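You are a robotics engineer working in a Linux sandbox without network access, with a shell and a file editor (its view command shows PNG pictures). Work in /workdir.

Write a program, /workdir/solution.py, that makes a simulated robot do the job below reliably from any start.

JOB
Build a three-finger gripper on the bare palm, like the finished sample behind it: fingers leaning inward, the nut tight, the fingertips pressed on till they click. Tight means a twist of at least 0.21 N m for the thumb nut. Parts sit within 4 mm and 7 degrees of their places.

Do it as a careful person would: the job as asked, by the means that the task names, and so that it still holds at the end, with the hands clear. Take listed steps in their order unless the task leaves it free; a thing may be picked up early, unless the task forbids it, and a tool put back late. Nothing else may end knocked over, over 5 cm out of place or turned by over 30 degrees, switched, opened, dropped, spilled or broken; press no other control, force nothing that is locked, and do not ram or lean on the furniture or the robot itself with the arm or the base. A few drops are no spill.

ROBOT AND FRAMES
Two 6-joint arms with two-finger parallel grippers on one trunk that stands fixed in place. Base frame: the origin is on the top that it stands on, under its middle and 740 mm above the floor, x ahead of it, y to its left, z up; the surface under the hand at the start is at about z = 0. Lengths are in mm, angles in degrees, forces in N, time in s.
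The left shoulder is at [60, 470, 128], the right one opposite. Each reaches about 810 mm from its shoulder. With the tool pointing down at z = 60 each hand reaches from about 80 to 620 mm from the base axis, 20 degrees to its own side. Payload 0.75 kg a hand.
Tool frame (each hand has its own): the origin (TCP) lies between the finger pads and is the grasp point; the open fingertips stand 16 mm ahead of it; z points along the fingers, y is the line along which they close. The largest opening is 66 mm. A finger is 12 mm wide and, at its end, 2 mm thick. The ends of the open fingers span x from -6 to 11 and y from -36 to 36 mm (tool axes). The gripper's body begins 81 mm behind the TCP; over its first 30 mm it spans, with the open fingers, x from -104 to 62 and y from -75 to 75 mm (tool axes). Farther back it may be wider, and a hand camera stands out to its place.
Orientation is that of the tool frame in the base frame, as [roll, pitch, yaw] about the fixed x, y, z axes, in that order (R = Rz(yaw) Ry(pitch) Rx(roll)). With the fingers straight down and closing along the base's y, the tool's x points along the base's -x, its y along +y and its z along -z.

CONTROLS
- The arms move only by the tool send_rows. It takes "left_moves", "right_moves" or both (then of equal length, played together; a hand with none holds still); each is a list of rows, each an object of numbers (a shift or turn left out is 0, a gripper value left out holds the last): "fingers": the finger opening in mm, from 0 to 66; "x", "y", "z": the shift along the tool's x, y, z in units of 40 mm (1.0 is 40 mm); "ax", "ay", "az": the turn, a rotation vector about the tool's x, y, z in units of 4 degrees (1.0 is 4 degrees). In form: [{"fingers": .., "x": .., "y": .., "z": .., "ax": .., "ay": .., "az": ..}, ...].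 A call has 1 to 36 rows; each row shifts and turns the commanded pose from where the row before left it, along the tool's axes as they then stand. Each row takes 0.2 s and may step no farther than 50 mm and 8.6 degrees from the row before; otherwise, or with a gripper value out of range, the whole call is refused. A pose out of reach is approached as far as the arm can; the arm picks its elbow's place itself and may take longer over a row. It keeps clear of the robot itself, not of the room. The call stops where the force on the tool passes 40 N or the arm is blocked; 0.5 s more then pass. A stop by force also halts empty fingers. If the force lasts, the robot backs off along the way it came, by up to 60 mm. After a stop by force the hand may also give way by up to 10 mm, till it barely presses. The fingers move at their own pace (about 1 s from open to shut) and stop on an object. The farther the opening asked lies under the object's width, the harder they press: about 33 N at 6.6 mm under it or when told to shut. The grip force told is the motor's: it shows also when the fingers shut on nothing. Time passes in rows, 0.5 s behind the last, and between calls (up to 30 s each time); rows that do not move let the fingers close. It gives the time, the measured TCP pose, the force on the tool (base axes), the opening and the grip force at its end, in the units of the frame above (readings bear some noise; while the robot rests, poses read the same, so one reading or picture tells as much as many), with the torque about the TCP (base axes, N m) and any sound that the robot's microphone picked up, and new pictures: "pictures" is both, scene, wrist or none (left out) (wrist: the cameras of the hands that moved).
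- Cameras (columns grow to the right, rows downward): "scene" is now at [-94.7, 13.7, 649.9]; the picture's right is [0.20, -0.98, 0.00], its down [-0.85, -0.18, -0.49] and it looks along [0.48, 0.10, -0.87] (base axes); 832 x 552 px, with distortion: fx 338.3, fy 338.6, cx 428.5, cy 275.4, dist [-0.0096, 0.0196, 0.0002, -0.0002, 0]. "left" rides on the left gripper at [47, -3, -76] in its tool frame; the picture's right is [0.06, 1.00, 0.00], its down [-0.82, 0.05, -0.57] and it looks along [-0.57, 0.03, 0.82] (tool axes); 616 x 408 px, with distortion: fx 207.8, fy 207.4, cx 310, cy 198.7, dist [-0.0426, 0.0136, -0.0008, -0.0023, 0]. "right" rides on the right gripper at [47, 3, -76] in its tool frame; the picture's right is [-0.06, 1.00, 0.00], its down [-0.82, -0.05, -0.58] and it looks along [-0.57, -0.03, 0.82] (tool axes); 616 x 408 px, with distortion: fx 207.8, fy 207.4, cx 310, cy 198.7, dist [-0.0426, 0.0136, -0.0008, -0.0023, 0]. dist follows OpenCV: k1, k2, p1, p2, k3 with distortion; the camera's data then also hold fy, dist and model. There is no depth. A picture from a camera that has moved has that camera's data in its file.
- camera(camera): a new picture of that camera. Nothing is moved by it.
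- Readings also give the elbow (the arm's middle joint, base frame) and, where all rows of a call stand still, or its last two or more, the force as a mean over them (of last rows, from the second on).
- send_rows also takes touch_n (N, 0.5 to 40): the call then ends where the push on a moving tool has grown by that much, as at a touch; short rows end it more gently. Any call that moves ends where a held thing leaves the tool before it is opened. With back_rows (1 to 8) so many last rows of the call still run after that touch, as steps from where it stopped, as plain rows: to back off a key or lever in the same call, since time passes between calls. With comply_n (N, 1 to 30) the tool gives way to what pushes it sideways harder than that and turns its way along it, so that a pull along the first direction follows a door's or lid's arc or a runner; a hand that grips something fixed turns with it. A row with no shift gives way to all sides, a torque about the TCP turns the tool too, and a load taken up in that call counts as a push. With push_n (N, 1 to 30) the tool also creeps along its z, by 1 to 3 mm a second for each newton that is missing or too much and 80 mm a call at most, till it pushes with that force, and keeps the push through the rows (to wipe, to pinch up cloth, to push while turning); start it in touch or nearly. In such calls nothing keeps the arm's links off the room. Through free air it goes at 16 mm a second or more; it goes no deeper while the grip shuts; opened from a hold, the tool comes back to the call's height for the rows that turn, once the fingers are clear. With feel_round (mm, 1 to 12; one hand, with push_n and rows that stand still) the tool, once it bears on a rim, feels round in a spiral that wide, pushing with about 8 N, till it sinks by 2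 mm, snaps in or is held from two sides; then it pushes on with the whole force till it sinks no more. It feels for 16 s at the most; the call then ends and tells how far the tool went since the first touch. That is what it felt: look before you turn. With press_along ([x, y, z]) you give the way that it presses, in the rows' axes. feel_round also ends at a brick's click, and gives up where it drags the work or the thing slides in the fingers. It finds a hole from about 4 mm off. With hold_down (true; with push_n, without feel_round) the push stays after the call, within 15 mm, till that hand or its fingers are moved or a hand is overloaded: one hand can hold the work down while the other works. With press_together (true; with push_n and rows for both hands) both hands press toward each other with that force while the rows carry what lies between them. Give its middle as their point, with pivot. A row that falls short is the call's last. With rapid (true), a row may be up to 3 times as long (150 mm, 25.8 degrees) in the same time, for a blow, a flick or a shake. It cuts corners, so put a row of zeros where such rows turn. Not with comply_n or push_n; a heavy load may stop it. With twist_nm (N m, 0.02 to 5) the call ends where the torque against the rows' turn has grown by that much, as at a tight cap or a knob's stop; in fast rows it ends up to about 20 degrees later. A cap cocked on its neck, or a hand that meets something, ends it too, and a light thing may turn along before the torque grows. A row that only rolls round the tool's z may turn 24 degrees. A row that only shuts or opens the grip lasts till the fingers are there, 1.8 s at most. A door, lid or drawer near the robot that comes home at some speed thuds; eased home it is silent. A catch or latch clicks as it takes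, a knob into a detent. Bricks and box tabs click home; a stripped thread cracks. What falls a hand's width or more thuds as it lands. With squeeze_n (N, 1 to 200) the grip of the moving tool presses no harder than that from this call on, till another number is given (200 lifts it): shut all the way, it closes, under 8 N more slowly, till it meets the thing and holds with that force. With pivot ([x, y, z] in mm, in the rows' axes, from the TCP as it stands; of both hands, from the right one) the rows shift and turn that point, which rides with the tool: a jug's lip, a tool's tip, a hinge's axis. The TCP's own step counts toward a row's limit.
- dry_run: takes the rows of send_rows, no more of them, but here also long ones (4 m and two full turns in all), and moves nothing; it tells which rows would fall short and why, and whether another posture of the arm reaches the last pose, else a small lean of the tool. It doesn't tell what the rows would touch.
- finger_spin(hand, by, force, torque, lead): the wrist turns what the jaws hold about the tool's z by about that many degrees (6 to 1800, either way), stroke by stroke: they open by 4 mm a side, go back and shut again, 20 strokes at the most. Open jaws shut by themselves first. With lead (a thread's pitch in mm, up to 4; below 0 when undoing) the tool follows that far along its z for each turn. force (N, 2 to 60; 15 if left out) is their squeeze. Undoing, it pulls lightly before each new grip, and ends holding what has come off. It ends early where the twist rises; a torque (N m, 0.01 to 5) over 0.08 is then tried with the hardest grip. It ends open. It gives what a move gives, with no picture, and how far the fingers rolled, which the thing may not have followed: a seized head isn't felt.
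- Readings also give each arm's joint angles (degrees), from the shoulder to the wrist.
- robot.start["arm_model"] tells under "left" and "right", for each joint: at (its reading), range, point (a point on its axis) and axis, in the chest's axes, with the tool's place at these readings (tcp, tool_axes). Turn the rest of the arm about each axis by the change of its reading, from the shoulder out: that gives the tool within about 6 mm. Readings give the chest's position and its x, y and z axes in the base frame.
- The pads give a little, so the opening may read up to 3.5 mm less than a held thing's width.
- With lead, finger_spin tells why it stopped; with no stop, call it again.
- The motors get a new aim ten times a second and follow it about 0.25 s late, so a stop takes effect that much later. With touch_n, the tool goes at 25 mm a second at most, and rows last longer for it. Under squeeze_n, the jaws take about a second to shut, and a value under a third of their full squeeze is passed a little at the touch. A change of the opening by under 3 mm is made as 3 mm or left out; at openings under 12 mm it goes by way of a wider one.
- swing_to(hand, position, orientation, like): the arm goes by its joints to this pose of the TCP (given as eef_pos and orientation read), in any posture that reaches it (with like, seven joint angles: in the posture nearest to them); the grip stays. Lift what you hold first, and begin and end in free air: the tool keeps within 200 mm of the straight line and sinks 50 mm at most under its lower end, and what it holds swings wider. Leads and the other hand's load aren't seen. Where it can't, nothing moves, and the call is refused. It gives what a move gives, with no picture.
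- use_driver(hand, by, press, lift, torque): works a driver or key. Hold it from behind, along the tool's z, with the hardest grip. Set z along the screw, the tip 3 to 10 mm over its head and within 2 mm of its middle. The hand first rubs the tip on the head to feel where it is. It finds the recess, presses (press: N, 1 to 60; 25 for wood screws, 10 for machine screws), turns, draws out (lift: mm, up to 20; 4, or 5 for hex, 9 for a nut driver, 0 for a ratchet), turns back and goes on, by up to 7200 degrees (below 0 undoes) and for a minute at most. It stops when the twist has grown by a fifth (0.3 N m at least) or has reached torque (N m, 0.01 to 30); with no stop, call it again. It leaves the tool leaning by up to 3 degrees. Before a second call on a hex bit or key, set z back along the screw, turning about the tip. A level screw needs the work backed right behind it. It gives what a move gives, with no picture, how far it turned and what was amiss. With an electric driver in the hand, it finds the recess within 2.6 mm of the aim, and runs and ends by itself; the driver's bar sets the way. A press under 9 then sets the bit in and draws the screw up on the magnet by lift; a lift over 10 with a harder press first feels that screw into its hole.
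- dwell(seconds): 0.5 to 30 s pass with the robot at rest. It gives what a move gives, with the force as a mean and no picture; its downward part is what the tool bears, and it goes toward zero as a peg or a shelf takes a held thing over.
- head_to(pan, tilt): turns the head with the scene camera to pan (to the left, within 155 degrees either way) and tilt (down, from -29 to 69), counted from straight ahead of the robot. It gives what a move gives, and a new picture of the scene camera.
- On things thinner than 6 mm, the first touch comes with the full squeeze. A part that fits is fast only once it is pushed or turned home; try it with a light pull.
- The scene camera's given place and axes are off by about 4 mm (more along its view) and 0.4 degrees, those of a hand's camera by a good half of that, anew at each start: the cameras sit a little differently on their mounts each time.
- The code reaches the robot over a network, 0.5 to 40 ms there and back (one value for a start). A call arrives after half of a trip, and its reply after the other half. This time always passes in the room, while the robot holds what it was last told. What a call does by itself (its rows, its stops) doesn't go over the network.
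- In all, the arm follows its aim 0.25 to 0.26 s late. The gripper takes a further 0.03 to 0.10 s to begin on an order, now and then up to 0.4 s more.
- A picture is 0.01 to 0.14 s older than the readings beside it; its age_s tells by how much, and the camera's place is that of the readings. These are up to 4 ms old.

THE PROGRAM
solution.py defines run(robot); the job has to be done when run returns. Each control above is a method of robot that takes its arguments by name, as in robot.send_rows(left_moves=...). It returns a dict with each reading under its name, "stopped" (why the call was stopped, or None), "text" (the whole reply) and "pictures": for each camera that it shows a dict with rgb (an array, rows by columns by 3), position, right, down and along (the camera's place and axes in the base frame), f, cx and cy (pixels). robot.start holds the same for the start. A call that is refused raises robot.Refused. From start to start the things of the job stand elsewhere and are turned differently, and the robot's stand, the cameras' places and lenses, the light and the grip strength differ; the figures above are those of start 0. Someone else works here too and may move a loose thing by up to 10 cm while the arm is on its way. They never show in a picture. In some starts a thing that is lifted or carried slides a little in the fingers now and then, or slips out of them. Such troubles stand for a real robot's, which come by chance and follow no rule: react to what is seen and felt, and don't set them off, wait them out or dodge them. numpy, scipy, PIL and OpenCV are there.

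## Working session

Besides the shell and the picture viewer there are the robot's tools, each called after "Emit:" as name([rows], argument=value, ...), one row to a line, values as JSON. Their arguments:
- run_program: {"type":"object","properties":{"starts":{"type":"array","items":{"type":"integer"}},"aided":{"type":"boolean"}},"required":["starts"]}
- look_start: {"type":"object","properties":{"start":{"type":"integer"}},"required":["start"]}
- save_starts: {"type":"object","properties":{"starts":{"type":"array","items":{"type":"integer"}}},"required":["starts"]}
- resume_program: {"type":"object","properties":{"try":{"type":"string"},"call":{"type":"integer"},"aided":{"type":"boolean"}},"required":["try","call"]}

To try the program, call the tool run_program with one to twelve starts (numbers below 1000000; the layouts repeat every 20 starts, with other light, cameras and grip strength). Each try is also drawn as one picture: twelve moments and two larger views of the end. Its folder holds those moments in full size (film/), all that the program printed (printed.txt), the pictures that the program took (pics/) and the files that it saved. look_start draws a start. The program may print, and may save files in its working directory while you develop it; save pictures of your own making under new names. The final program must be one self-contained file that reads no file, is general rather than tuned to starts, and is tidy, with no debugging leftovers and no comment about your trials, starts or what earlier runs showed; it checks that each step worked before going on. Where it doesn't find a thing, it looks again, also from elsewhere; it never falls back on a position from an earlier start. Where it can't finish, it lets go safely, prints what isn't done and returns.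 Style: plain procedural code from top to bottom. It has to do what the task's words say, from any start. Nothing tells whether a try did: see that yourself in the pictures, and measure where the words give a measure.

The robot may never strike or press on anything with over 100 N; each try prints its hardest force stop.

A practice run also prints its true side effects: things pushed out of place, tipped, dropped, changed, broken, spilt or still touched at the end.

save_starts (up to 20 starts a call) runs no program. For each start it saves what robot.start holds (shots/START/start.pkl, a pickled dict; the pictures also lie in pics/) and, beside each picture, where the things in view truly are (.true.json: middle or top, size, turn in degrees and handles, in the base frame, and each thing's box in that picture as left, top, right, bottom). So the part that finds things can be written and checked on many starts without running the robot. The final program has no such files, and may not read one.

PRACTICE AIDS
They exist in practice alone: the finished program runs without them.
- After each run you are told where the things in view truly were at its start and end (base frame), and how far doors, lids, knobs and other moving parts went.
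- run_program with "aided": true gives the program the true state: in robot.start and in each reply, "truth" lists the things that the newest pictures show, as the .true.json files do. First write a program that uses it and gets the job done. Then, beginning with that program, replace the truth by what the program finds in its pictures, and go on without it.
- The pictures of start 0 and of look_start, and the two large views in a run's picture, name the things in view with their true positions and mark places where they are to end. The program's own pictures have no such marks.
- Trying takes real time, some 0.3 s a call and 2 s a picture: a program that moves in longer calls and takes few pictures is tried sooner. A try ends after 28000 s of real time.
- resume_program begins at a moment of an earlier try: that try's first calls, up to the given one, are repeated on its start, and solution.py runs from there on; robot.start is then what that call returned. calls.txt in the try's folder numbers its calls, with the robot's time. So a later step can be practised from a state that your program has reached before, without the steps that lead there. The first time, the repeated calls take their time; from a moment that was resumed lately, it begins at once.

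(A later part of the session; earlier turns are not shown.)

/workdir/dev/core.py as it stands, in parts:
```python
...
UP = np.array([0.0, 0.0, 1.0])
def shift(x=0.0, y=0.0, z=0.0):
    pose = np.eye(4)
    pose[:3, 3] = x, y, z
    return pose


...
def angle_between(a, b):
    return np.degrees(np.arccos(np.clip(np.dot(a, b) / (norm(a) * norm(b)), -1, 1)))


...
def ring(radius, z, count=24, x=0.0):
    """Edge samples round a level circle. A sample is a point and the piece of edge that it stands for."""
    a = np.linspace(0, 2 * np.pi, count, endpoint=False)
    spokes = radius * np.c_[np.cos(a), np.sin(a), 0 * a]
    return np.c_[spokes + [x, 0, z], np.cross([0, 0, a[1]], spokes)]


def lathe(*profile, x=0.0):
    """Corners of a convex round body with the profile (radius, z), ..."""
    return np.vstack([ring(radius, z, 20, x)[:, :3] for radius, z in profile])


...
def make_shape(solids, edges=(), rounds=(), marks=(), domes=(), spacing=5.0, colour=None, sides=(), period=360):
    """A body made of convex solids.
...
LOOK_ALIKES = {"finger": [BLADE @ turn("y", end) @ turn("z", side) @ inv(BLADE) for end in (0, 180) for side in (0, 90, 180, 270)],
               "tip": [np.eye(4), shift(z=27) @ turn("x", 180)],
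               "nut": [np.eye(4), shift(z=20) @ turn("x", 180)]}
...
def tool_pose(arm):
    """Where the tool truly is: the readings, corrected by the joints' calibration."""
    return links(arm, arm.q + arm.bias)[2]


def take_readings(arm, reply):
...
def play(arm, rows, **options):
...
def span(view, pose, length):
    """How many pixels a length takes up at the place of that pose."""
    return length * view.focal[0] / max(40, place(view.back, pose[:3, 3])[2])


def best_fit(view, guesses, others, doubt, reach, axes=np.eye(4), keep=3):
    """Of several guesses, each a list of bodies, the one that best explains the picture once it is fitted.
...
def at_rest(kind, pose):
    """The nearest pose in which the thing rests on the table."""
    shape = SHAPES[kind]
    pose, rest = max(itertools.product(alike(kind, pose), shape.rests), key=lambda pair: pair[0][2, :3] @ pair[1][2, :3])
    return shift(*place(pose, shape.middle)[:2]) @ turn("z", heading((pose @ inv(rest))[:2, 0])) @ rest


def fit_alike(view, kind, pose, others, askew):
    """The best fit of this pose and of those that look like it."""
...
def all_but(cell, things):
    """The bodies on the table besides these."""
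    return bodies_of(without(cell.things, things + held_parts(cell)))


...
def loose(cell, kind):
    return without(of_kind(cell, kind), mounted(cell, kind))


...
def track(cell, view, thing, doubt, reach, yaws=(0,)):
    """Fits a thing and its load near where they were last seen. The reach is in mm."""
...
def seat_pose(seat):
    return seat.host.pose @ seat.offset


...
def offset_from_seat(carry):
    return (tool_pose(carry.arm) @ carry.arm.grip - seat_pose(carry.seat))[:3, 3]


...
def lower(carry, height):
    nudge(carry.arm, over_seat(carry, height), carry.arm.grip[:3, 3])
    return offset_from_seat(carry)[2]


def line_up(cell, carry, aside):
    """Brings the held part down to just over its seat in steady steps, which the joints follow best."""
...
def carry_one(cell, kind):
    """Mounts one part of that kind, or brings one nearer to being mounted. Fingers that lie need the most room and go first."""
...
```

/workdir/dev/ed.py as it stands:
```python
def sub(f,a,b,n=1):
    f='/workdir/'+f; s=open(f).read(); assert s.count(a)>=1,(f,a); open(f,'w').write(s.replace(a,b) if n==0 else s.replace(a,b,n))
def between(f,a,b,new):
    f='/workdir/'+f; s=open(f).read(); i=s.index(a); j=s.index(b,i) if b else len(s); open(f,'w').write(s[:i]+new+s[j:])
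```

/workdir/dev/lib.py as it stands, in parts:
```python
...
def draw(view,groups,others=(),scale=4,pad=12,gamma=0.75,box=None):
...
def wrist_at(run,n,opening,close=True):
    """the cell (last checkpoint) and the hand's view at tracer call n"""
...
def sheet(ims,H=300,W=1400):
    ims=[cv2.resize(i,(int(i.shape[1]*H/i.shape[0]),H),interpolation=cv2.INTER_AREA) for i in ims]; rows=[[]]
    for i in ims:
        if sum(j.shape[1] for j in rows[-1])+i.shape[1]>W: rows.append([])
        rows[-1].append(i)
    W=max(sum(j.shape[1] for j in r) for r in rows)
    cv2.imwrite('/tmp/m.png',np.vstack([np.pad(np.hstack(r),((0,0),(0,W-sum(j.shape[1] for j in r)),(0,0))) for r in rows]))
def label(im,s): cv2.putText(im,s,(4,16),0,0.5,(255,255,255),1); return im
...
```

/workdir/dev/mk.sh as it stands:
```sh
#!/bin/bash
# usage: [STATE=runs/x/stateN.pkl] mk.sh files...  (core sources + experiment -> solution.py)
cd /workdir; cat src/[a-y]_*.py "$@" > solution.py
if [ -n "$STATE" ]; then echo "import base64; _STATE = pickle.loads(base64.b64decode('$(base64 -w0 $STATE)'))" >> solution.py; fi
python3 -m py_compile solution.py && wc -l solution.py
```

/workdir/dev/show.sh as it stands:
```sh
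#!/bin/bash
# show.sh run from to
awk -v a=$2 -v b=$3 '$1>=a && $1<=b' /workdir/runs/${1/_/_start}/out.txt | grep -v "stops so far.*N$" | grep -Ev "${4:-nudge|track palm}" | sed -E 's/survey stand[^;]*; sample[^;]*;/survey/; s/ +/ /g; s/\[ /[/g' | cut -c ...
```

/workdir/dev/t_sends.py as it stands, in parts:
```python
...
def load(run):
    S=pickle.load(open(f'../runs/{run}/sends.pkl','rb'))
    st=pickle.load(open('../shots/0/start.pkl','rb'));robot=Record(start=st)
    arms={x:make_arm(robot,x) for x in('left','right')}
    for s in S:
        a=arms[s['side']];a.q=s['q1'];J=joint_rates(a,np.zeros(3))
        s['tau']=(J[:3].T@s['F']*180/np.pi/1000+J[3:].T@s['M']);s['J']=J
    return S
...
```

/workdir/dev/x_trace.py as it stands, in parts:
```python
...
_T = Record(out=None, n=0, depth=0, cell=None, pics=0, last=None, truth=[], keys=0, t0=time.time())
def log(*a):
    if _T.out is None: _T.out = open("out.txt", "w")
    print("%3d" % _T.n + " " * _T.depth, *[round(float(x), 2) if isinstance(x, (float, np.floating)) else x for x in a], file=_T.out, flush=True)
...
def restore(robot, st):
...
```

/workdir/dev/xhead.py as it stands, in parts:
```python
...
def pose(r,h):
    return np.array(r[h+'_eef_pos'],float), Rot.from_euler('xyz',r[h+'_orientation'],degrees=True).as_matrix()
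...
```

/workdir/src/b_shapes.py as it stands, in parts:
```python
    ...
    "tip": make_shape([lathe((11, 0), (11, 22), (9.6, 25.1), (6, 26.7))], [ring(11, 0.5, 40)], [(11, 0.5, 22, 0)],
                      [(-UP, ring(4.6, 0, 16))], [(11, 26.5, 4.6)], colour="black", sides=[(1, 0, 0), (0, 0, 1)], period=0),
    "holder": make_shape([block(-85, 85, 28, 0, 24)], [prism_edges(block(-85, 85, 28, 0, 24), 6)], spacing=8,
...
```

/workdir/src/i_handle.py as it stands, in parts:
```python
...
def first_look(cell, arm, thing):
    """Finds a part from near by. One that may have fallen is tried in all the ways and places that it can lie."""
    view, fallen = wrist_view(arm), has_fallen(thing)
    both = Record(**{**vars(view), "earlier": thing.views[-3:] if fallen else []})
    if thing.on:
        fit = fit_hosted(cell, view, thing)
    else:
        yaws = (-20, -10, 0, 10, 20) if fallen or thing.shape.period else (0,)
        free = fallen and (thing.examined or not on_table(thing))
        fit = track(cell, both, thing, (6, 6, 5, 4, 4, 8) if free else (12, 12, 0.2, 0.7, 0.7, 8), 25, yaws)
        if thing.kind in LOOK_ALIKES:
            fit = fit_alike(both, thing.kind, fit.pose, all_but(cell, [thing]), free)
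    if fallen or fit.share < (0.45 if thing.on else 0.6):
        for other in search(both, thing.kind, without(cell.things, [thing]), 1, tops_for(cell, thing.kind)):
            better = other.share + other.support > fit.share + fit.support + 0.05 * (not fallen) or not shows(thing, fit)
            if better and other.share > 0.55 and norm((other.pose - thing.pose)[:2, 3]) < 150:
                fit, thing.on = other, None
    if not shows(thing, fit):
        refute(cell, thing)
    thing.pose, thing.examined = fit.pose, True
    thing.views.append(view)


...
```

View /tmp/m.png

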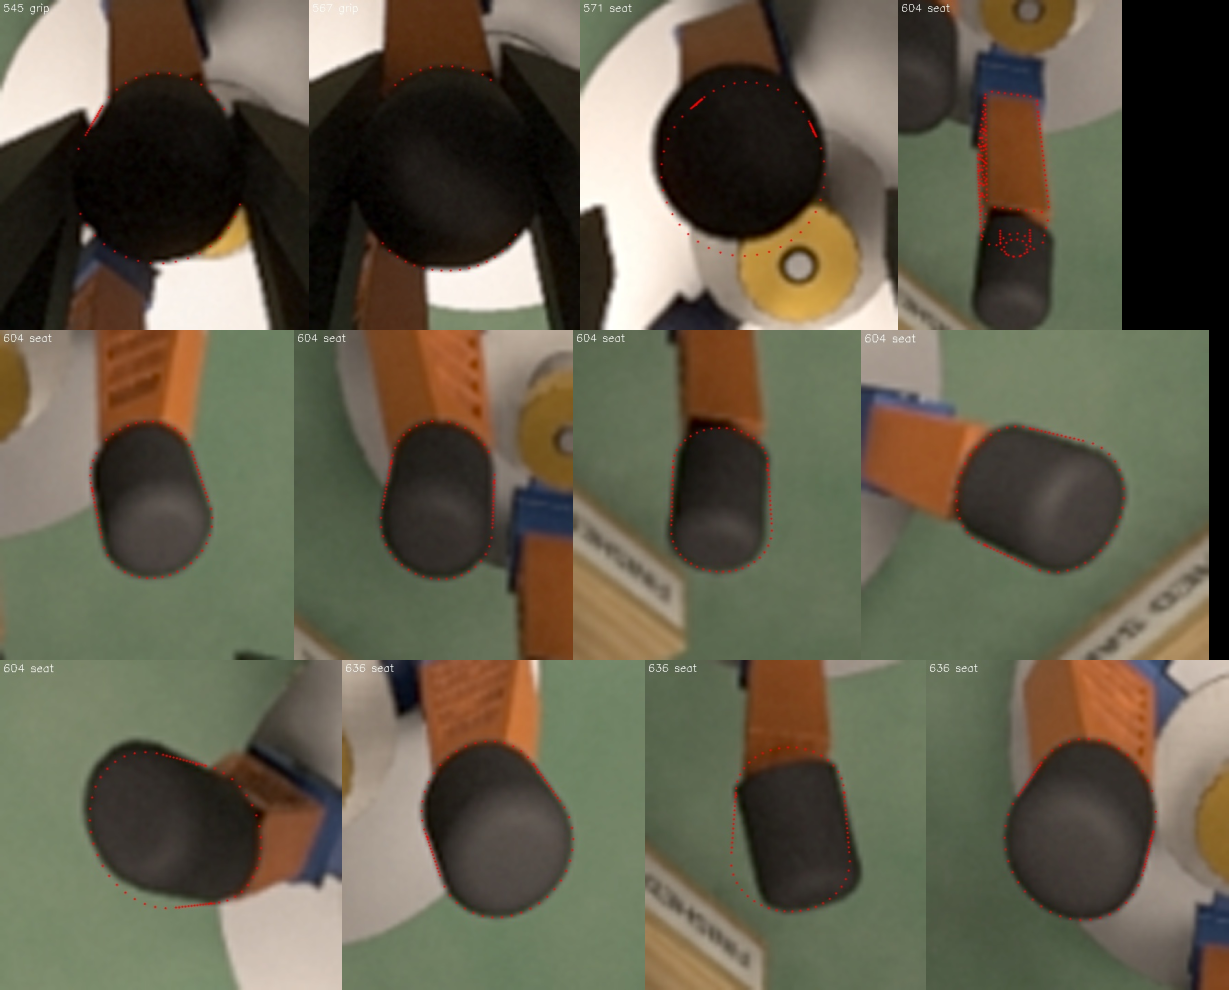

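```bash
cd /workdir && grep -n "plan tip\|TROUBLE\|press_home\|inspect" runs/027_start191/out.txt | cut -c1-200; python3 dev/t_tips.py 027 | cut -c1-420
```

```text
360:405 plan tip right pitch 0 w 22.0 cost 0.89 from [ 197.71 -235.52   -0.  ] to [ 317.44 -102.64  155.27] seat tilt 0>1 5.4s real 645s
390:435 plan tip right pitch 0 w 22.0 cost 1.94 from [ 236.47 -354.72   -0.  ] to [380.44 -92.27 154.25] seat tilt 0>0 3.7s real 696s
400:447  TROUBLE in send : the right arm stopped in row 7 (right hand): the held thing left the tool; the commanded pose is now the measured one
406:455 plan tip right pitch 0 w 22.0 cost 1.95 from [ 150.68 -215.26   -0.  ] to [380.44 -92.27 154.25] seat tilt 0>0 3.7s real 742s
438:488 plan tip right pitch 15 w 22.0 cost 3.76 from [ 302.03 -345.78   -0.  ] to [338.66 -43.75 155.37] seat tilt 0>1 3.2s real 807s
441:491 TROUBLE in approach : replan
442:491 plan tip right pitch 45 w 22.0 cost 12.28 from [ 305.97 -348.81    0.12] to [338.66 -43.75 155.37] seat tilt 0>1 6.0s real 820s
518:570  TROUBLE in mount : the tip does not go onto its peg
521:575 plan tip right pitch 45 w 22.0 cost 6.53 from [341.1  -45.   173.89] to [342.31 -43.12 155.11] seat tilt 1>1 0.6s real 960s
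593:645  TROUBLE in mount : the tip does not go onto its peg
603:661 plan tip right pitch 15 w 22.0 cost 2.17 from [132.45  -0.61   0.  ] to [340.86 -44.25 154.67] seat tilt 0>1 4.2s real 1124s
606:664 TROUBLE in approach : replan
607:664 plan tip left pitch 135 w 22.0 cost 54.39 from [136.46   0.28  26.88] to [224.25   4.25  20.35] RELAY tilt 180>90 24.4s real 1163s
622:687 plan tip right pitch 45 w 22.0 cost 12.38 from [227.19   3.11  11.03] to [340.86 -44.25 154.67] seat tilt 90>1 33.6s real 1268s
650:718 inspect
027 178 529 r p 15 ups 1 steps 9 touch 7.1 last h 3.8 F 10 maxF 10 snap 0.3 grip x 1.0 z -2.2 p 1.4
027 178 559 l p 0 ups 1 steps 10 touch 4.0 last h 2.8 F 13 maxF 13 snap -1.1 grip x 1.6 z -2.3 p 2.8
027 178 593 r p 30 ups 1 steps 8 touch 6.8 last h 5.8 F 10 maxF 10 snap 2.6 grip x -0.1 z -3.9 p -2.5
027 179 424 l p 0 ups 1 steps 8 touch 4.8 last h 1.6 F 10 maxF 10 snap -2.0 grip x -0.4 z -2.1 p 3.0
027 179 454 l p 15 ups 1 steps 9 touch 5.8 last h 4.3 F 13 maxF 13 snap 0.4 grip x 2.9 z -5.2 p 1.3
027 179 503 l p 0 ups 1 steps 9 touch 2.1 last h 1.2 F 11 maxF 11 snap -2.9 grip x -0.8 z -2.4 p 2.3
027 187 384 r p 15 ups 1 steps 10 touch 6.6 last h 3.5 F 12 maxF 12 snap -0.4 grip x 1.1 z -2.1 p 0.6
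027 187 416 r p 15 ups 2 steps 18 touch 9.2 last h 5.2 F 9 maxF 13 snap 1.6 grip x 0.9 z -2.3 p -0.2
027 187 461 r p 30 ups 1 steps 11 touch 6.8 last h 4.6 F 10 maxF 12 snap 0.4 grip x -0.0 z -0.8 p 0.1
027 188 420 r p 15 ups 1 steps 9 touch 6.1 last h 2.9 F 8 maxF 9 snap 0.8 grip x 3.0 z -1.2 p 2.8
027 188 451 r p 15 ups 1 steps 10 touch 4.6 last h 4.6 F 11 maxF 11 snap 1.0 grip x 0.4 z -2.5 p 1.0
027 188 482 l p 30 ups 1 steps 6 touch 6.9 last h 5.4 F 8 maxF 8 snap 1.5 grip x 4.0 z -7.0 p -3.9
027 189 388 r p 0 ups 1 steps 8 touch 5.9 last h 3.3 F 10 maxF 10 snap -0.8 grip x 0.3 z -2.9 p 2.1
027 189 419 r p 0 ups 1 steps 8 touch 6.0 last h 4.5 F 9 maxF 9 snap 0.1 grip x -0.4 z -0.9 p 0.7
027 189 449 r p 0 ups 1 steps 5 touch 3.8 last h 3.8 F 10 maxF 10 snap 0.0 grip x -0.8 z -0.2 p 2.3
027 190 453 r p 15 ups 1 steps 9 touch 8.1 last h 4.4 F 11 maxF 11 snap 0.8 grip x 0.8 z -1.4 p 0.4
027 190 483 r p 15 ups 1 steps 10 touch 5.5 last h 3.7 F 13 maxF 13 snap -0.3 grip x 0.6 z -1.7 p 0.3
027 190 526 r p 15 ups 1 steps 23 touch 8.3 last h -14.6 F 27 maxF 29 snap None grip x -13.2 z -4.2 p 25.2
027 191 405 r p 0 ups 1 steps 8 touch 6.3 last h 4.6 F 11 maxF 11 snap 0.4 grip x -0.5 z -1.7 p 1.6
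027 191 455 r p 0 ups 1 steps 12 touch 4.4 last h 1.6 F 8 maxF 9 snap -0.7 grip x -1.6 z -1.5 p 1.1
027 191 491 r p 45 ups 5 steps 41 touch 11.3 last h 10.9 F 17 maxF 17 snap None grip x 2.1 z -2.8 p -3.3
027 191 575 r p 45 ups 5 steps 45 touch 11.4 last h 11.2 F 18 maxF 19 snap None grip x 1.7 z -3.4 p -3.7
027 191 687 r p 45 ups 1 steps 6 touch 6.6 last h 5.0 F 8 maxF 8 snap -0.1 grip x 0.7 z -1.9 p 0.2
027 192 381 r p 0 ups 1 steps 9 touch 5.9 last h 3.6 F 12 maxF 12 snap -0.1 grip x -2.4 z -3.4 p 1.1
027 192 413 r p 0 ups 1 steps 9 touch 5.5 last h 4.3 F 11 maxF 12 snap 0.0 grip x -0.2 z -1.7 p 0.7
027 192 444 r p 0 ups 1 steps 8 touch 6.5 last h 3.0 F 12 maxF 12 snap -1.0 grip x -0.8 z -0.6 p 1.6
027 193 395 r p 0 ups 1 steps 7 touch 6.6 last h 3.8 F 9 maxF 9 snap -0.4 grip x -0.8 z -1.2 p 0.9
027 193 423 r p 0 ups 1 steps 8 touch 6.0 last h 3.1 F 9 maxF 10 snap -1.2 grip x -2.2 z -3.2 p 1.8
027 193 452 r p 0 ups 1 steps 11 touch 3.7 last h 2.7 F 8 maxF 8 snap -1.6 grip x -1.4 z -1.7 p 0.5
027 194 414 l p 15 ups 1 steps 9 touch 4.2 last h 0.9 F 7 maxF 10 snap -1.0 grip x 2.6 z -4.6 p -1.3
027 194 446 r p 15 ups 1 steps 11 touch 5.4 last h 3.1 F 9 maxF 10 snap -0.6 grip x -0.6 z -2.3 p 0.1
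027 194 479 r p 15 ups 1 steps 10 touch 7.4 last h 4.2 F 12 maxF 12 snap 0.2 grip x 0.0 z -1.1 p -0.6

SEQ 027 187 416 p 15 10.2/1 9.9/5 9.8/2 9.3/4 9.2/8 9.2/10 9.0/13 11.0/1 9.1/4 8.6/1 7.0/4 5.2/9 snap 1.6
SEQ 027 190 453 p 15 10.4/2 9.2/4 8.1/6 6.8/6 6.6/7 6.3/7 5.3/7 4.4/11 snap 0.8
SEQ 027 190 526 p 15 10.3/1 8.7/3 8.4/4 8.3/7 8.1/12 8.3/2 8.3/6 8.6/7 8.5/12 8.3/13 6.0/15 1.8/18 1.6/21 1.1/22 0.8/24 0.6/22 0.4/24 -0.2/28 -5.7/25 -5.8/29 -14.6/27 snap None
SEQ 027 191 491 p 45 11.8/2 11.6/1 11.3/6 11.1/12 10.7/16 11.3/5 11.1/6 11.0/8 11.3/6 11.1/7 11.1/10 11.2/16 11.4/1 11.2/-0 10.6/9 10.5/12 10.4/14 11.9/1 11.4/3 11.2/6 11.4/2 11.6/7 11.4/9 11.0/10 10.8/15 11.9/-1 11.6/4 11.3/8 11.0/12 10.9/17 snap None
SEQ 027 191 575 p 45 11.5/4 11.4/6 11.1/10 11.1/11 10.8/19 11.7/1 11.4/4 11.4/5 11.1/8 11.5/4 11.5/7 11.5/9 11.1/16 11.8/2 11.5/3 11.8/4 11.7/8 11.4/9 11.3/13 11.7/6 11.6/7 11.4/10 11.4/11 11.6/8 11.5/10 11.4/13 11.9/1 11.8/4 11.7/9 11.5/12 11.2/18 snap None
```

```bash
cd /workdir && dev/show.sh 027_191 486 520 "track palm" 200 | head -50; dev/show.sh 027_191 645 690 "track palm|nudge|lower" 200 | head -40;  ls runs/027_start191/ | grep -E "^f(49[0-9]|50[0-9]|51[0-9]|664)" | tr '\n' ' '
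```

```text
488 seatfit tip share 1.00 cover 0.86 [0.02 0.37 0.22 0.16 0.09 0. ] True
488 SEATED tip None
488 plan tip right pitch 15 w 22.0 cost 3.76 from [302.03 -345.78 -0. ] to [338.66 -43.75 155.37] seat tilt 0>1 3.2s real 807s
491 track tip share 0.72 amt 32 cover 0.32 [3.96 -3.03 0.05 0.06 0.22 -0. ]
491 first tip share 0.75 [306. -349. 13.] tilt 0
491 TROUBLE in approach : replan
491 plan tip right pitch 45 w 22.0 cost 12.28 from [305.97 -348.81 0.12] to [338.66 -43.75 155.37] seat tilt 0>1 6.0s real 820s
494 track tip share 0.79 amt 34 cover 0.66 [-0.56 -0.17 0.01 0.08 -0.14 -0.02]
494 first tip share 0.77 [305. -349. 13.] tilt 0
494 pick
496 track tip share 0.69 amt 35 cover 0.74 [-0.37 0.09 0.07 0.22 0.05 0. ]
498 nudge [4.99 -0.56 -3.78] -> [0.75 -0.05 0.27 0.16 -0.4 -0.25] F [-1. -0.7 1.5]
499 nudge [4.16 -0.95 -3.27] -> [0.13 -1.07 0.34 -0.43 -0.06 -0.2 ] F [-5.9 1.1 6.1]
500 nudge [0.13 -1.07 0.34] -> [-0.08 -0.76 1.3 -0.47 -0.13 -0.19] F [-0.4 -0.2 1.7]
503 grip share 0.98 amt 31 change [0.94 -1.4 -3.54] vs plan [1.95 -0.11 -2.17 0.16 -3.29 0.18] open 20.0
503 mount
505 line_up
506 grip share 1.00 amt 32 change [-0.02 -0.04 0.08] vs plan [1.93 -0.18 -2.21 0.15 -3.21 0.17] open 19.8
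509 lower 19.4 at [0.53 0.21 23.4 ] rot [-0.05 0.35 -0.05] F [0.3 -1.5 0.8]
510 lower 17.4 at [-0.49 0.26 16.33] rot [0.31 -0.03 -0.09] F [0.9 -0.4 1.5]
511 grip share 0.88 amt 28 change [0.06 -0.14 -0.29] vs plan [2. -0.17 -2.34 0.07 -3.5 0.08] open 19.8
512 lower 12 at [-1.41 1.19 11.8 ] rot [0.39 0.09 -0.17] F [-1.1 -1.1 1.5]
513 lower 10.8 at [0.55 1. 11.64] rot [-0.15 0.04 0.07] F [-0.2 0.1 1.3]
514 lower 7.6 at [0.68 1.24 11.29] rot [-0.77 -0.06 0.02] F [1.3 0.7 6.1]
515 lower 7.3 at [0.33 1.25 11.06] rot [-1.25 -0.41 -0.02] F [2.2 1.6 12.4]
516 lower 7.1 at [0.74 0.31 10.73] rot [-0.94 -0.15 0.15] F [3.3 2. 16.1]
516 line_up
518 grip share 1.00 amt 32 change [0.01 -0.06 0.07] vs plan [2.01 -0.09 -2.4 0.04 -3.43 0.05] open 20.0
645 TROUBLE in mount : the tip does not go onto its peg
645 back_off
650 survey palm 347 -80 101/1; plate* 347 -80 101/1; knuckle* 393 -96 -19/1; knuckle* 310 -111 -140/1; knuckle* 337 -32 101/0; nut* 346 -80 101/1; holder 352 -303 79/1; finger* 337 -31 102/1; finger* 
650 put_down
652 grip share 0.97 amt 32 change [-0.09 0.02 0.06] vs plan [1.72 -0.04 -3.43 0.86 -3.66 0.93] open 19.8
657 let_go
661 plan tip right pitch 15 w 22.0 cost 2.17 from [132.45 -0.61 0. ] to [340.86 -44.25 154.67] seat tilt 0>1 4.2s real 1124s
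664 track tip share 0.52 amt 23 cover 0.66 [4.3 2.5 0.05 -0.2 0.11 -0.01]
664 first tip share 0.85 [136. 0. 14.] tilt 180
664 TROUBLE in approach : replan
664 plan tip left pitch 135 w 22.0 cost 54.39 from [136.46 0.28 26.88] to [224.25 4.25 20.35] RELAY tilt 180>90 24.4s real 1163s
669 track tip share 0.90 amt 57 cover 0.20 [-4.48 -3.87 1.52 0.74 -3.02 -9.96]
669 first tip share 0.91 [133. -4. 15.] tilt 177
669 pick
671 track tip share 0.86 amt 59 cover 0.17 [0.75 0.01 0.12 0.77 -0.17 0.08]
677 grip share 0.84 amt 24 change [0.05 -0.47 0.34] vs plan [-0.29 -0.02 -1.11 -0.02 0.35 0.02] open 19.1
677 put_down
680 grip share 0.81 amt 23 change [-0.02 -0.7 1.2 ] vs plan [-0.33 -0.11 -1.8 -0.1 1.55 0.1 ] open 18.6
682 let_go
684 examine
687 track tip share 0.99 amt 39 cover 0.74 [3.47 -2.01 -0.02 -0.14 0.12 -4.7 ]
687 first tip share 0.99 [217. -6. 11.] tilt 90
687 plan tip right pitch 45 w 22.0 cost 12.38 from [227.19 3.11 11.03] to [340.86 -44.25 154.67] seat tilt 90>1 33.6s real 1268s
f491_117_tip.jpg f494_118_tip.jpg f496_119_tip.jpg f503_120_grip.jpg f506_121_grip.jpg f506_122_palm.jpg f511_123_grip.jpg f511_124_palm.jpg f518_125_grip.jpg f518_126_palm.jpg f664_162_tip.jpg f664_163_first.jpg 
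```

```bash
cd /workdir/dev && export OMP_NUM_THREADS=1 OPENBLAS_NUM_THREADS=1 && cat > t_flip.py <<'EOF'
from lib import *
ims=[]
for run,n,op in (('027_191',491,42),('027_191',494,42),('027_191',496,42),('027_191',664,42),('027_191',458,42),('027_190',486,42)):
    cell,arm,v=wrist_at(run,n,op)
    tips=loose(cell,'tip'); eye=tool_pose(arm)[:3,3]
    t=min(tips,key=lambda t:norm(t.pose[:2,3]-eye[:2])); others=all_but(cell,[t])
    base=at_rest('tip',t.pose)
    if base[2,2]<0: base=base@LOOK_ALIKES['tip'][1]; base=at_rest('tip',base)
    t.pose=base
    f0=track(cell,v,t,(12,12,.2,.7,.7,8),25); txt=''
    for ch in LOOK_ALIKES['tip']:
        f=best_fit(v,[[(t.shape,at_rest('tip',f0.pose@ch))]],others,(6,6,.3,.4,.4,6),2+int(min(10,span(v,f0.pose,4))))
        txt+=' | share %.2f amt %.0f merit %.2f cover %.2f'%(f.share,f.amount,f.merit,f.cover)
        ims.append(label(draw(v,[[(t.shape,f.pose)]],others,scale=300,gamma=0.55),'%d %.2f'%(n,f.share)))
    print(run,n,txt)
sheet(ims,H=240,W=1400)
EOF
python3 t_flip.py
```

```text
027_191 491  | share 0.75 amt 33 merit 0.83 cover 0.32 | share 0.41 amt 30 merit 0.28 cover 0.29
027_191 494  | share 0.77 amt 33 merit 1.25 cover 0.64 | share 0.63 amt 46 merit 0.91 cover 0.61
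027_191 496  | share 0.66 amt 33 merit 1.19 cover 0.73 | share 0.52 amt 43 merit 0.84 cover 0.71
027_191 664  | share 0.50 amt 22 merit 1.24 cover 0.67 | share 0.86 amt 64 merit 1.50 cover 0.66
027_191 458  | share 1.00 amt 44 merit 1.91 cover 0.69 | share 0.43 amt 31 merit 0.87 cover 0.65
027_190 486  | share 1.00 amt 45 merit 1.68 cover 0.60 | share 0.50 amt 35 merit 0.78 cover 0.57
```

View /tmp/m.png

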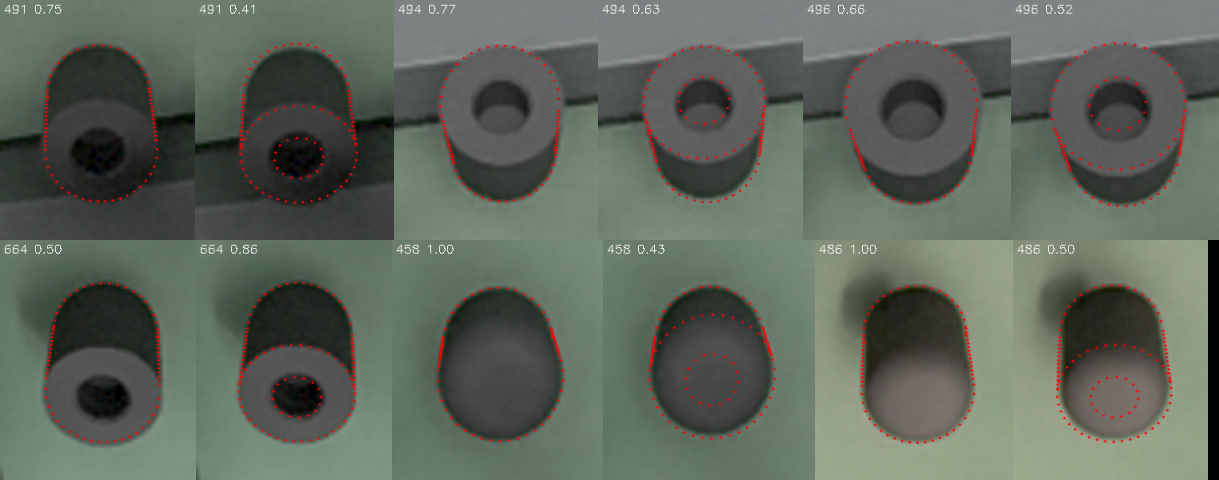

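```bash
cd /workdir/dev && export OMP_NUM_THREADS=1 OPENBLAS_NUM_THREADS=1 && python3 -c "
import json; t=json.load(open('../shots/10/pics/000_scene.true.json'))['things']; print([x for x in t if 'tip' in x['name']][0]); print([x for x in t if x['name']=='gripper finger'][0])"; cat > t_hole.py <<'EOF'
from lib import *
import core
def tip(r,R=11): return make_shape([lathe((11, 0), (11, 22), (9.6, 25.1), (6, 26.7))], [ring(R, 0.0, 40)], [(11, 0.5, 22, 0)],[(-UP, ring(r, 0, 24))], [(11, 26.5, 4.6)], colour="black", sides=[(1, 0, 0), (0, 0, 1)], period=0)
for run,n,op in (('027_191',491,42),('027_191',494,42),('027_191',496,42),('027_191',664,42)):
    cell,arm,v=wrist_at(run,n,op)
    tips=loose(cell,'tip'); eye=tool_pose(arm)[:3,3]
    t=min(tips,key=lambda t:norm(t.pose[:2,3]-eye[:2])); others=all_but(cell,[t])
    t.pose=shift(*t.pose[:2,3]); f0=track(cell,v,t,(12,12,.2,.7,.7,8),25)
    for r in (4.6,4.8,5.0,5.2,5.4):
        f=best_fit(v,[[(tip(r),at_rest('tip',f0.pose@LOOK_ALIKES['tip'][1]))]],others,(6,6,3,2,2,6),6)
        print(n,r,'share %.2f'%f.share,'z %.1f tilt %.1f'%(f.pose[2,3],180-angle_between(f.pose[:3,2],UP)))
EOF
python3 t_hole.py; grep -h "seatfit tip" ../runs/027_*/out.txt | awk '{print $5}' | sort | uniq -c; cat x_nut2.py | head -30
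```

```text
{'name': 'rubber fingertip', 'centre': [206.0, -264.0, 14.0], 'size': [22.0, 22.0, 27.0], 'yaw': 174.0, 'tilt': 0, 'foot_top_z': [0.0, 27.0], 'box': [556, 270, 572, 285]}
{'name': 'gripper finger', 'centre': [347.0, -292.0, 55.0], 'size': [31.0, 18.0, 98.0], 'yaw': -89.0, 'tilt': 0, 'foot_top_z': [6.0, 104.0], 'box': [563, 188, 580, 218]}
491 4.6 share 0.74 z 27.4 tilt 4.4
491 4.8 share 0.78 z 27.1 tilt 4.4
491 5.0 share 0.81 z 27.0 tilt 4.4
491 5.2 share 0.78 z 27.1 tilt 4.4
491 5.4 share 0.77 z 27.5 tilt 4.3
494 4.6 share 0.85 z 27.6 tilt 4.2
494 4.8 share 0.85 z 27.5 tilt 4.3
494 5.0 share 0.88 z 27.5 tilt 4.3
494 5.2 share 0.87 z 27.5 tilt 4.3
494 5.4 share 0.87 z 27.4 tilt 4.3
496 4.6 share 0.84 z 28.2 tilt 4.4
496 4.8 share 0.82 z 28.1 tilt 4.5
496 5.0 share 0.83 z 28.1 tilt 4.6
496 5.2 share 0.87 z 28.1 tilt 4.6
496 5.4 share 0.86 z 28.1 tilt 4.5
664 4.6 share 0.88 z 28.1 tilt 0.7
664 4.8 share 0.95 z 28.1 tilt 0.7
664 5.0 share 0.97 z 28.1 tilt 0.7
664 5.2 share 0.92 z 28.0 tilt 0.6
664 5.4 share 0.92 z 28.0 tilt 0.5
      1 0.19
      1 0.46
      1 0.66
      1 0.70
      1 0.78
      1 0.92
      2 0.93
      2 0.94
      1 0.95
      3 0.96
      4 0.97
     10 0.98
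      1 0.99
     36 1.00


def run(robot):
    cell = restore(robot, _STATE); _T.n = 212
    arm = cell.arms["left"]; take_readings(arm, robot.start); forget_aim(arm)
    seat = open_seats(cell, "nut")[0]; nut = of_kind(cell, "nut")[0]; nut.pose = seat_pose(seat); nut.on = cell.palm
    def truth():
        r = take_readings(arm, robot.send_rows(left_moves=[{}, {}, {}], pictures="wrist"))
        T = r["truth"]; T = T["things"] if isinstance(T, dict) else T
        return r, {t["name"]: t for t in T}
    r, T = truth(); log(T["thumb nut"], T["gripper palm"])
    move_straight(arm, shift(z=35) @ tool_pose(arm))
    see_host(cell, wrist_view(arm), cell.palm)
    goal = seat_pose(seat) @ shift(z=18); goal[:3, :3] = (turn("z", heading(tool_pose(arm)[:2, 0]) + 180) @ DOWN)[:3, :3]
    move_straight(arm, goal @ shift(z=-10)); nudge(arm, goal @ shift(z=-5), PADS); nudge(arm, goal, PADS)
    for k in range(3):
        send(arm, [arm.aim @ turn("z", -3 if k < 2 else 4)]); r, T = truth(); log("free", r["left_moment"], arm.q[5], (joints(arm, arm.aim) - arm.q)[5])
    set_jaws(arm, 0, squeeze_n=200)
    for k in range(14):
        send(arm, [arm.aim @ turn("z", 2)]); r, T = truth()
        log("turn", r["left_moment"], arm.q[5], (joints(arm, arm.aim) - arm.q)[5], "nut", T["thumb nut"]["yaw"], "palm", T["gripper palm"]["yaw"], r["left_grasp_force"], arm.force)
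    set_jaws(arm, 42)
    move_straight(arm, shift(z=45) @ tool_pose(arm))
    see_host(cell, wrist_view(arm), cell.palm)
    checkpoint(cell)
    for kind in ("finger", "tip"):
        carry = plan(cell, loose(cell, kind), open_seats(cell, kind))
        for other in cell.arms.values():
            if other is not carry.arm: park(cell, other)
        pick(cell, carry)
```

```bash
cd /workdir && cat > /tmp/e3.py <<'EOF'
from ed import *
sub('src/b_shapes.py','[(-UP, ring(4.6, 0, 16))], [(11, 26.5, 4.6)]','[(-UP, ring(5, 0, 20))], [(11, 26.5, 4.6)]')
sub('src/i_handle.py','''            fit = fit_alike(both, thing.kind, fit.pose, all_but(cell, [thing]), free)
''','''            fit, askew = (fit_alike(both, thing.kind, fit.pose, all_but(cell, [thing]), way) for way in (free, True))
            fit = askew if askew.amount > 1.3 * fit.amount else fit
''')
EOF
PYTHONPATH=dev python3 /tmp/e3.py && dev/core.sh && cd dev && export OMP_NUM_THREADS=1 OPENBLAS_NUM_THREADS=1 && cat > t_flip2.py <<'EOF'
from lib import *
for run,n,op in (('027_191',491,42),('027_191',494,42),('027_191',496,42),('027_191',664,42),('027_191',458,42),('027_190',486,42)):
    cell,arm,v=wrist_at(run,n,op)
    tips=loose(cell,'tip'); eye=tool_pose(arm)[:3,3]
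    t=min(tips,key=lambda t:norm(t.pose[:2,3]-eye[:2])); others=all_but(cell,[t])
    t.pose=shift(*t.pose[:2,3]); f0=track(cell,v,t,(12,12,.2,.7,.7,8),25)
    print(run,n,[('%.2f %.0f tilt %.0f'%(f.share,f.amount,angle_between(f.pose[:3,2],UP))) for f in (fit_alike(v,'tip',f0.pose,others,w) for w in (False,True))])
EOF
python3 t_flip2.py
cat > x_cap.py <<'EOF'


def _truth(arm):
    r = play(arm, [{}], pictures="wrist")
    return [(t["name"][-6:], t["centre"], t["tilt"]) for t in _T.truth if t["centre"][2] > 100 and norm(np.array(t["centre"][:2]) - _T.spot) < 25]
def press_on(cell, carry):
    arm = carry.arm; _T.spot = seat_pose(carry.seat)[:2, 3]
    for aside in [(3,0),(2,0),(1,0),(0,3),(0,2),(0,1),(-3,0),(-2,0),(-1,0),(0,-3),(0,-2),(0,-1),(0,0),(0,0)]:
        line_up(cell, carry, np.array(aside, float)); arm.clicked = False
        seq = []
        for _ in range(10):
            h = lower(carry, offset_from_seat(carry)[2] - 3); seq.append("%.1f/%.0f" % (h, arm.force[2]))
            if arm.clicked or arm.force[2] > 5.5 or h < 2: break
        log("PROBE", aside, offset_from_seat(carry)[:2], " ".join(seq), arm.clicked, _truth(arm))
        if arm.clicked: break
    raise SystemExit
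def _run(robot):
    cell = restore(robot, _STATE)
    for arm in cell.arms.values(): take_readings(arm, robot.start)
    try: carry_one(cell, "tip")
    except SystemExit: pass
EOF
cd .. && STATE=runs/027_start190/state526.pkl dev/mk.sh dev/x_trace.py dev/x_cap.py; sed -n 524,528p runs/027_start190/calls.txt
```

```text
027_191 491 ['0.74 32 tilt 0', '0.74 55 tilt 176']
027_191 494 ['0.59 44 tilt 180', '0.80 59 tilt 176']
027_191 496 ['0.62 31 tilt 0', '0.78 65 tilt 175']
027_191 664 ['0.95 71 tilt 180', '0.90 69 tilt 180']
027_191 458 ['1.00 44 tilt 0', '1.00 44 tilt 0']
027_190 486 ['1.00 45 tilt 0', '1.00 44 tilt 1']
2164 solution.py
524 714.2 s send_rows
525 717.2 s send_rows
526 718.2 s head_to
527 721.1 s send_rows
528 724.0 s send_rows
```

Emit:
resume_program(try="027_start190", call=526, aided=true)

```text
start 190: the program ran to its end; ended at 802 s after 87 calls; force stops 0; side effects: grip tip is still touched; picture: runs/028_start190/film.png
truly, at the start (base frame, mm): gripper palm middle [279.0, -46.0, 48.0], turned -45.0 degrees; clamp plate middle [229.0, 285.0, 11.0], turned 28.0 degrees; knuckle middle [404.0, -187.0, 19.0], turned 82.0 degrees; gripper finger middle [347.0, -292.0, 55.0], turned -89.0 degrees; knuckle middle [445.0, 59.0, 19.0], turned -100.0 degrees; gripper finger middle [348.0, -346.0, 55.0], turned -89.0 degrees; knuckle middle [283.0, 124.0, 19.0], turned 26.0 degrees; gripper finger middle [348.0, -401.0, 55.0], turned -89.0 degrees; thumb nut middle [452.0, 240.0, 8.0], turned 39.0 degrees; rubber fingertip middle [206.0, -264.0, 14.0], turned 174.0 degrees; rubber fingertip middle [147.0, -322.0, 14.0], turned -43.0 degrees; rubber fingertip middle [269.0, -314.0, 14.0], turned -151.0 degrees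; finger holder middle [348.0, -350.0, 12.0], turned -89.0 degrees; safety goggles middle [640.0, -640.0, 37.0], turned -77.0 degrees
truly, at the end (base frame, mm): gripper palm middle [354.0, -29.0, 48.0], turned -47.0 degrees; clamp plate middle [354.0, -29.0, 69.0], turned -36.0 degrees; knuckle middle [315.0, -18.0, 65.0], turned 163.0 degrees; gripper finger middle [365.0, -73.0, 115.0], turned -78.0 degrees; knuckle middle [363.0, -68.0, 65.0], turned -77.0 degrees; gripper finger middle [311.0, -16.0, 115.0], turned 164.0 degrees; knuckle middle [383.0, -1.0, 65.0], turned 43.0 degrees; gripper finger middle [385.0, 5.0, 132.0], turned 45.0 degrees; thumb nut middle [354.0, -29.0, 87.0], turned -24.0 degrees; rubber fingertip middle [363.0, -64.0, 168.0], turned 83.0 degrees; rubber fingertip middle [381.0, 0.0, 185.0], turned 109.0 degrees; rubber fingertip middle [319.0, -18.0, 168.0], turned -60.0 degrees; finger holder middle [348.0, -350.0, 12.0], turned -89.0 degrees
```

```bash
cd /workdir && grep "PROBE\|TROUBLE\|snap" runs/028_start190/out.txt | cut -c1-300; dev/show.sh 028_190 585 620 "nudge" 170 | head -60
```

```text
550  PROBE (3, 0) [4.01 0.15] 9.1/3 9.1/5 9.1/7 False [('finger', [387.0, 1.0, 115.0], 0), ('gertip', [386.0, -6.0, 177.0], 1)]
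561  PROBE (2, 0) [ 2.29 -0.26] 8.6/2 8.4/5 8.1/6 False [('finger', [386.0, 1.0, 115.0], 1), ('gertip', [384.0, -6.0, 177.0], 1)]
574  PROBE (1, 0) [1.25 0.18] 8.8/2 7.9/-2 7.1/3 6.0/4 5.1/6 False [('finger', [388.0, 1.0, 115.0], 1), ('gertip', [383.0, -5.0, 175.0], 1)]
587  PROBE (0, 3) [0.38 3.59] 8.5/1 8.0/3 7.9/6 7.9/4 7.8/7 False [('finger', [387.0, 1.0, 115.0], 1), ('gertip', [382.0, -1.0, 177.0], 1)]
602  PROBE (0, 2) [0.85 2.52] 6.6/3 5.6/0 3.7/2 3.7/0 3.6/2 3.8/4 2.7/10 False [('finger', [388.0, 3.0, 115.0], 2), ('gertip', [383.0, -2.0, 172.0], 2)]
612  keys [('heard', 'snap')]
612     >> send_rows {} heard: snap
613  PROBE (0, 1) [-0.11  1.15] 16.0/10 True [('finger', [385.0, 5.0, 132.0], 1), ('gertip', [381.0, 0.0, 185.0], 3)]
585 lower 4.9 at [0.8 3.41 7.9 ] rot [-0.61 0.73 -0.08] F [2.3 3.1 4.3]
586 lower 4.9 at [0.38 3.59 7.83] rot [-0.84 0.7 -0.02] F [3.6 4. 7. ]
587 PROBE (0, 3) [0.38 3.59] 8.5/1 8.0/3 7.9/6 7.9/4 7.8/7 False [('finger', [387.0, 1.0, 115.0], 1), ('gertip', [382.0, -1.0, 177.0], 1)]
587 line_up
589 grip share 0.91 amt 33 change [-0.08 0.11 -0.08] vs plan [-1.24 -0.23 2.24 -0.5 1.61 -0.13] open 20.8
589 track palm share 0.76 amt 188 cover 0.68 [0.34 0.28 -0.06 0.06 -0.2 -0.26]
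589 relerr tip [-1.1 0.12 0.75] host [6.48 0.17 0.71]
592 lower 20.8 at [0.06 1.38 15.65] rot [0.43 -0.21 -0.07] F [5.3 7.2 2.6]
593 grip share 0.90 amt 32 change [-0.01 0.02 0.24] vs plan [-1.24 -0.22 2.26 -0.55 1.85 -0.14] open 20.8
593 track palm share 0.78 amt 191 cover 0.68 [0.38 -0.02 0.13 0.05 0.06 -0.07]
593 relerr tip [-2.13 0.08 1.52] host [6.96 0.47 0.5 ]
594 lower 12 at [0.23 1.97 8.71] rot [0.03 -0.07 -0.16] F [5.4 7. 2.3]
595 lower 5.7 at [-0.53 0.84 6.56] rot [-0.17 0.04 -0.1 ] F [5. 7.5 3.1]
596 lower 3.6 at [-1.04 1.16 5.63] rot [-0.54 0.04 0.13] F [0.2 -0.6 0. ]
597 lower 2.6 at [0.56 2.07 3.74] rot [-0.75 0.38 0.02] F [-1.7 -1.6 1.5]
598 lower 0.7 at [-0.44 1.27 3.73] rot [-0.54 0.04 0.13] F [-2.8 -3.3 0.4]
599 lower 0.7 at [-0.31 1.58 3.64] rot [-0.29 -0.16 0.06] F [-4.2 -5.6 1.7]
600 lower 0.6 at [0.19 2.17 3.84] rot [-0.19 -0.09 -0.31] F [-3. -5.8 3.5]
601 lower 0.8 at [0.85 2.52 2.7 ] rot [-0.3 0.07 -0.12] F [0.6 2.5 10. ]
602 PROBE (0, 2) [0.85 2.52] 6.6/3 5.6/0 3.7/2 3.7/0 3.6/2 3.8/4 2.7/10 False [('finger', [388.0, 3.0, 115.0], 2), ('gertip', [383.0, -2.0, 172.0], 2)]
602 line_up
604 grip share 0.87 amt 31 change [-0.06 0.05 -0.01] vs plan [-1.3 -0.26 2.31 -0.45 1.84 -0.11] open 20.8
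604 track palm share 0.70 amt 188 cover 0.68 [-0.34 -0.12 -0.19 -0.4 0.06 1.39]
604 relerr tip [5.02 0.12 -22.69] host [0.53 0.48 23.99]
607 lower 16 at [-0.42 -0.04 21.13] rot [-0.21 0.35 -0.05] F [3.6 6.2 7.9]
608 lower 16 at [0.2 0.46 20.9 ] rot [-0.71 0.74 -0. ] F [3.5 4.9 9.6]
609 lower 16 at [-0.03 1.34 20.74] rot [-0.93 0.71 -0.04] F [-2. -3.1 8.1]
610 grip share 0.89 amt 32 change [0.01 -0. -0.04] vs plan [-1.3 -0.22 2.31 -0.24 1.79 -0.06] open 20.8
610 track palm share 0.69 amt 188 cover 0.66 [-0.07 -0.35 0.01 -0.36 -0.06 1.39]
610 relerr tip [4.47 0.03 -16.78] host [1.13 0.51 18.23]
611 lower 12 at [0.26 0.79 19.7 ] rot [-1. 0.51 0.36] F [-3. -5.9 10.6]
612 keys [('heard', 'snap')]
612 >> send_rows {} heard: snap
612 lower 16.7 at [-0.11 1.15 16.04] rot [0.26 -0.17 -0.3 ] F [-3.1 -6.1 9.8]
613 PROBE (0, 1) [-0.11 1.15] 16.0/10 True [('finger', [385.0, 5.0, 132.0], 1), ('gertip', [381.0, 0.0, 185.0], 3)]
613 END real 807s clock 801.8
```

```bash
cd /workdir && H=440 python3 dev/pic.py 027_190:f540:palm 027_190:f545:palm 027_187:f429:palm 027_187:f428:palm 027_190:f466:palm 027_190:f470:palm 027_189:f400:palm  027_189:f401:palm 027_189:f402:palm; grep -h -B0 "seatfit tip" runs/027_*/out.txt | grep True | awk '$5>0.9' | sed 's/.*\[//; s/\].*//' | python3 -c "
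import sys,numpy as np; a=np.loadtxt(sys.stdin); print(a.mean(0).round(2),a.std(0).round(2))"
```

```text
[ 0.13 -0.03 -0.09  0.03  0.25  0.  ] [0.29 0.38 1.53 0.39 0.4  0.01]
```

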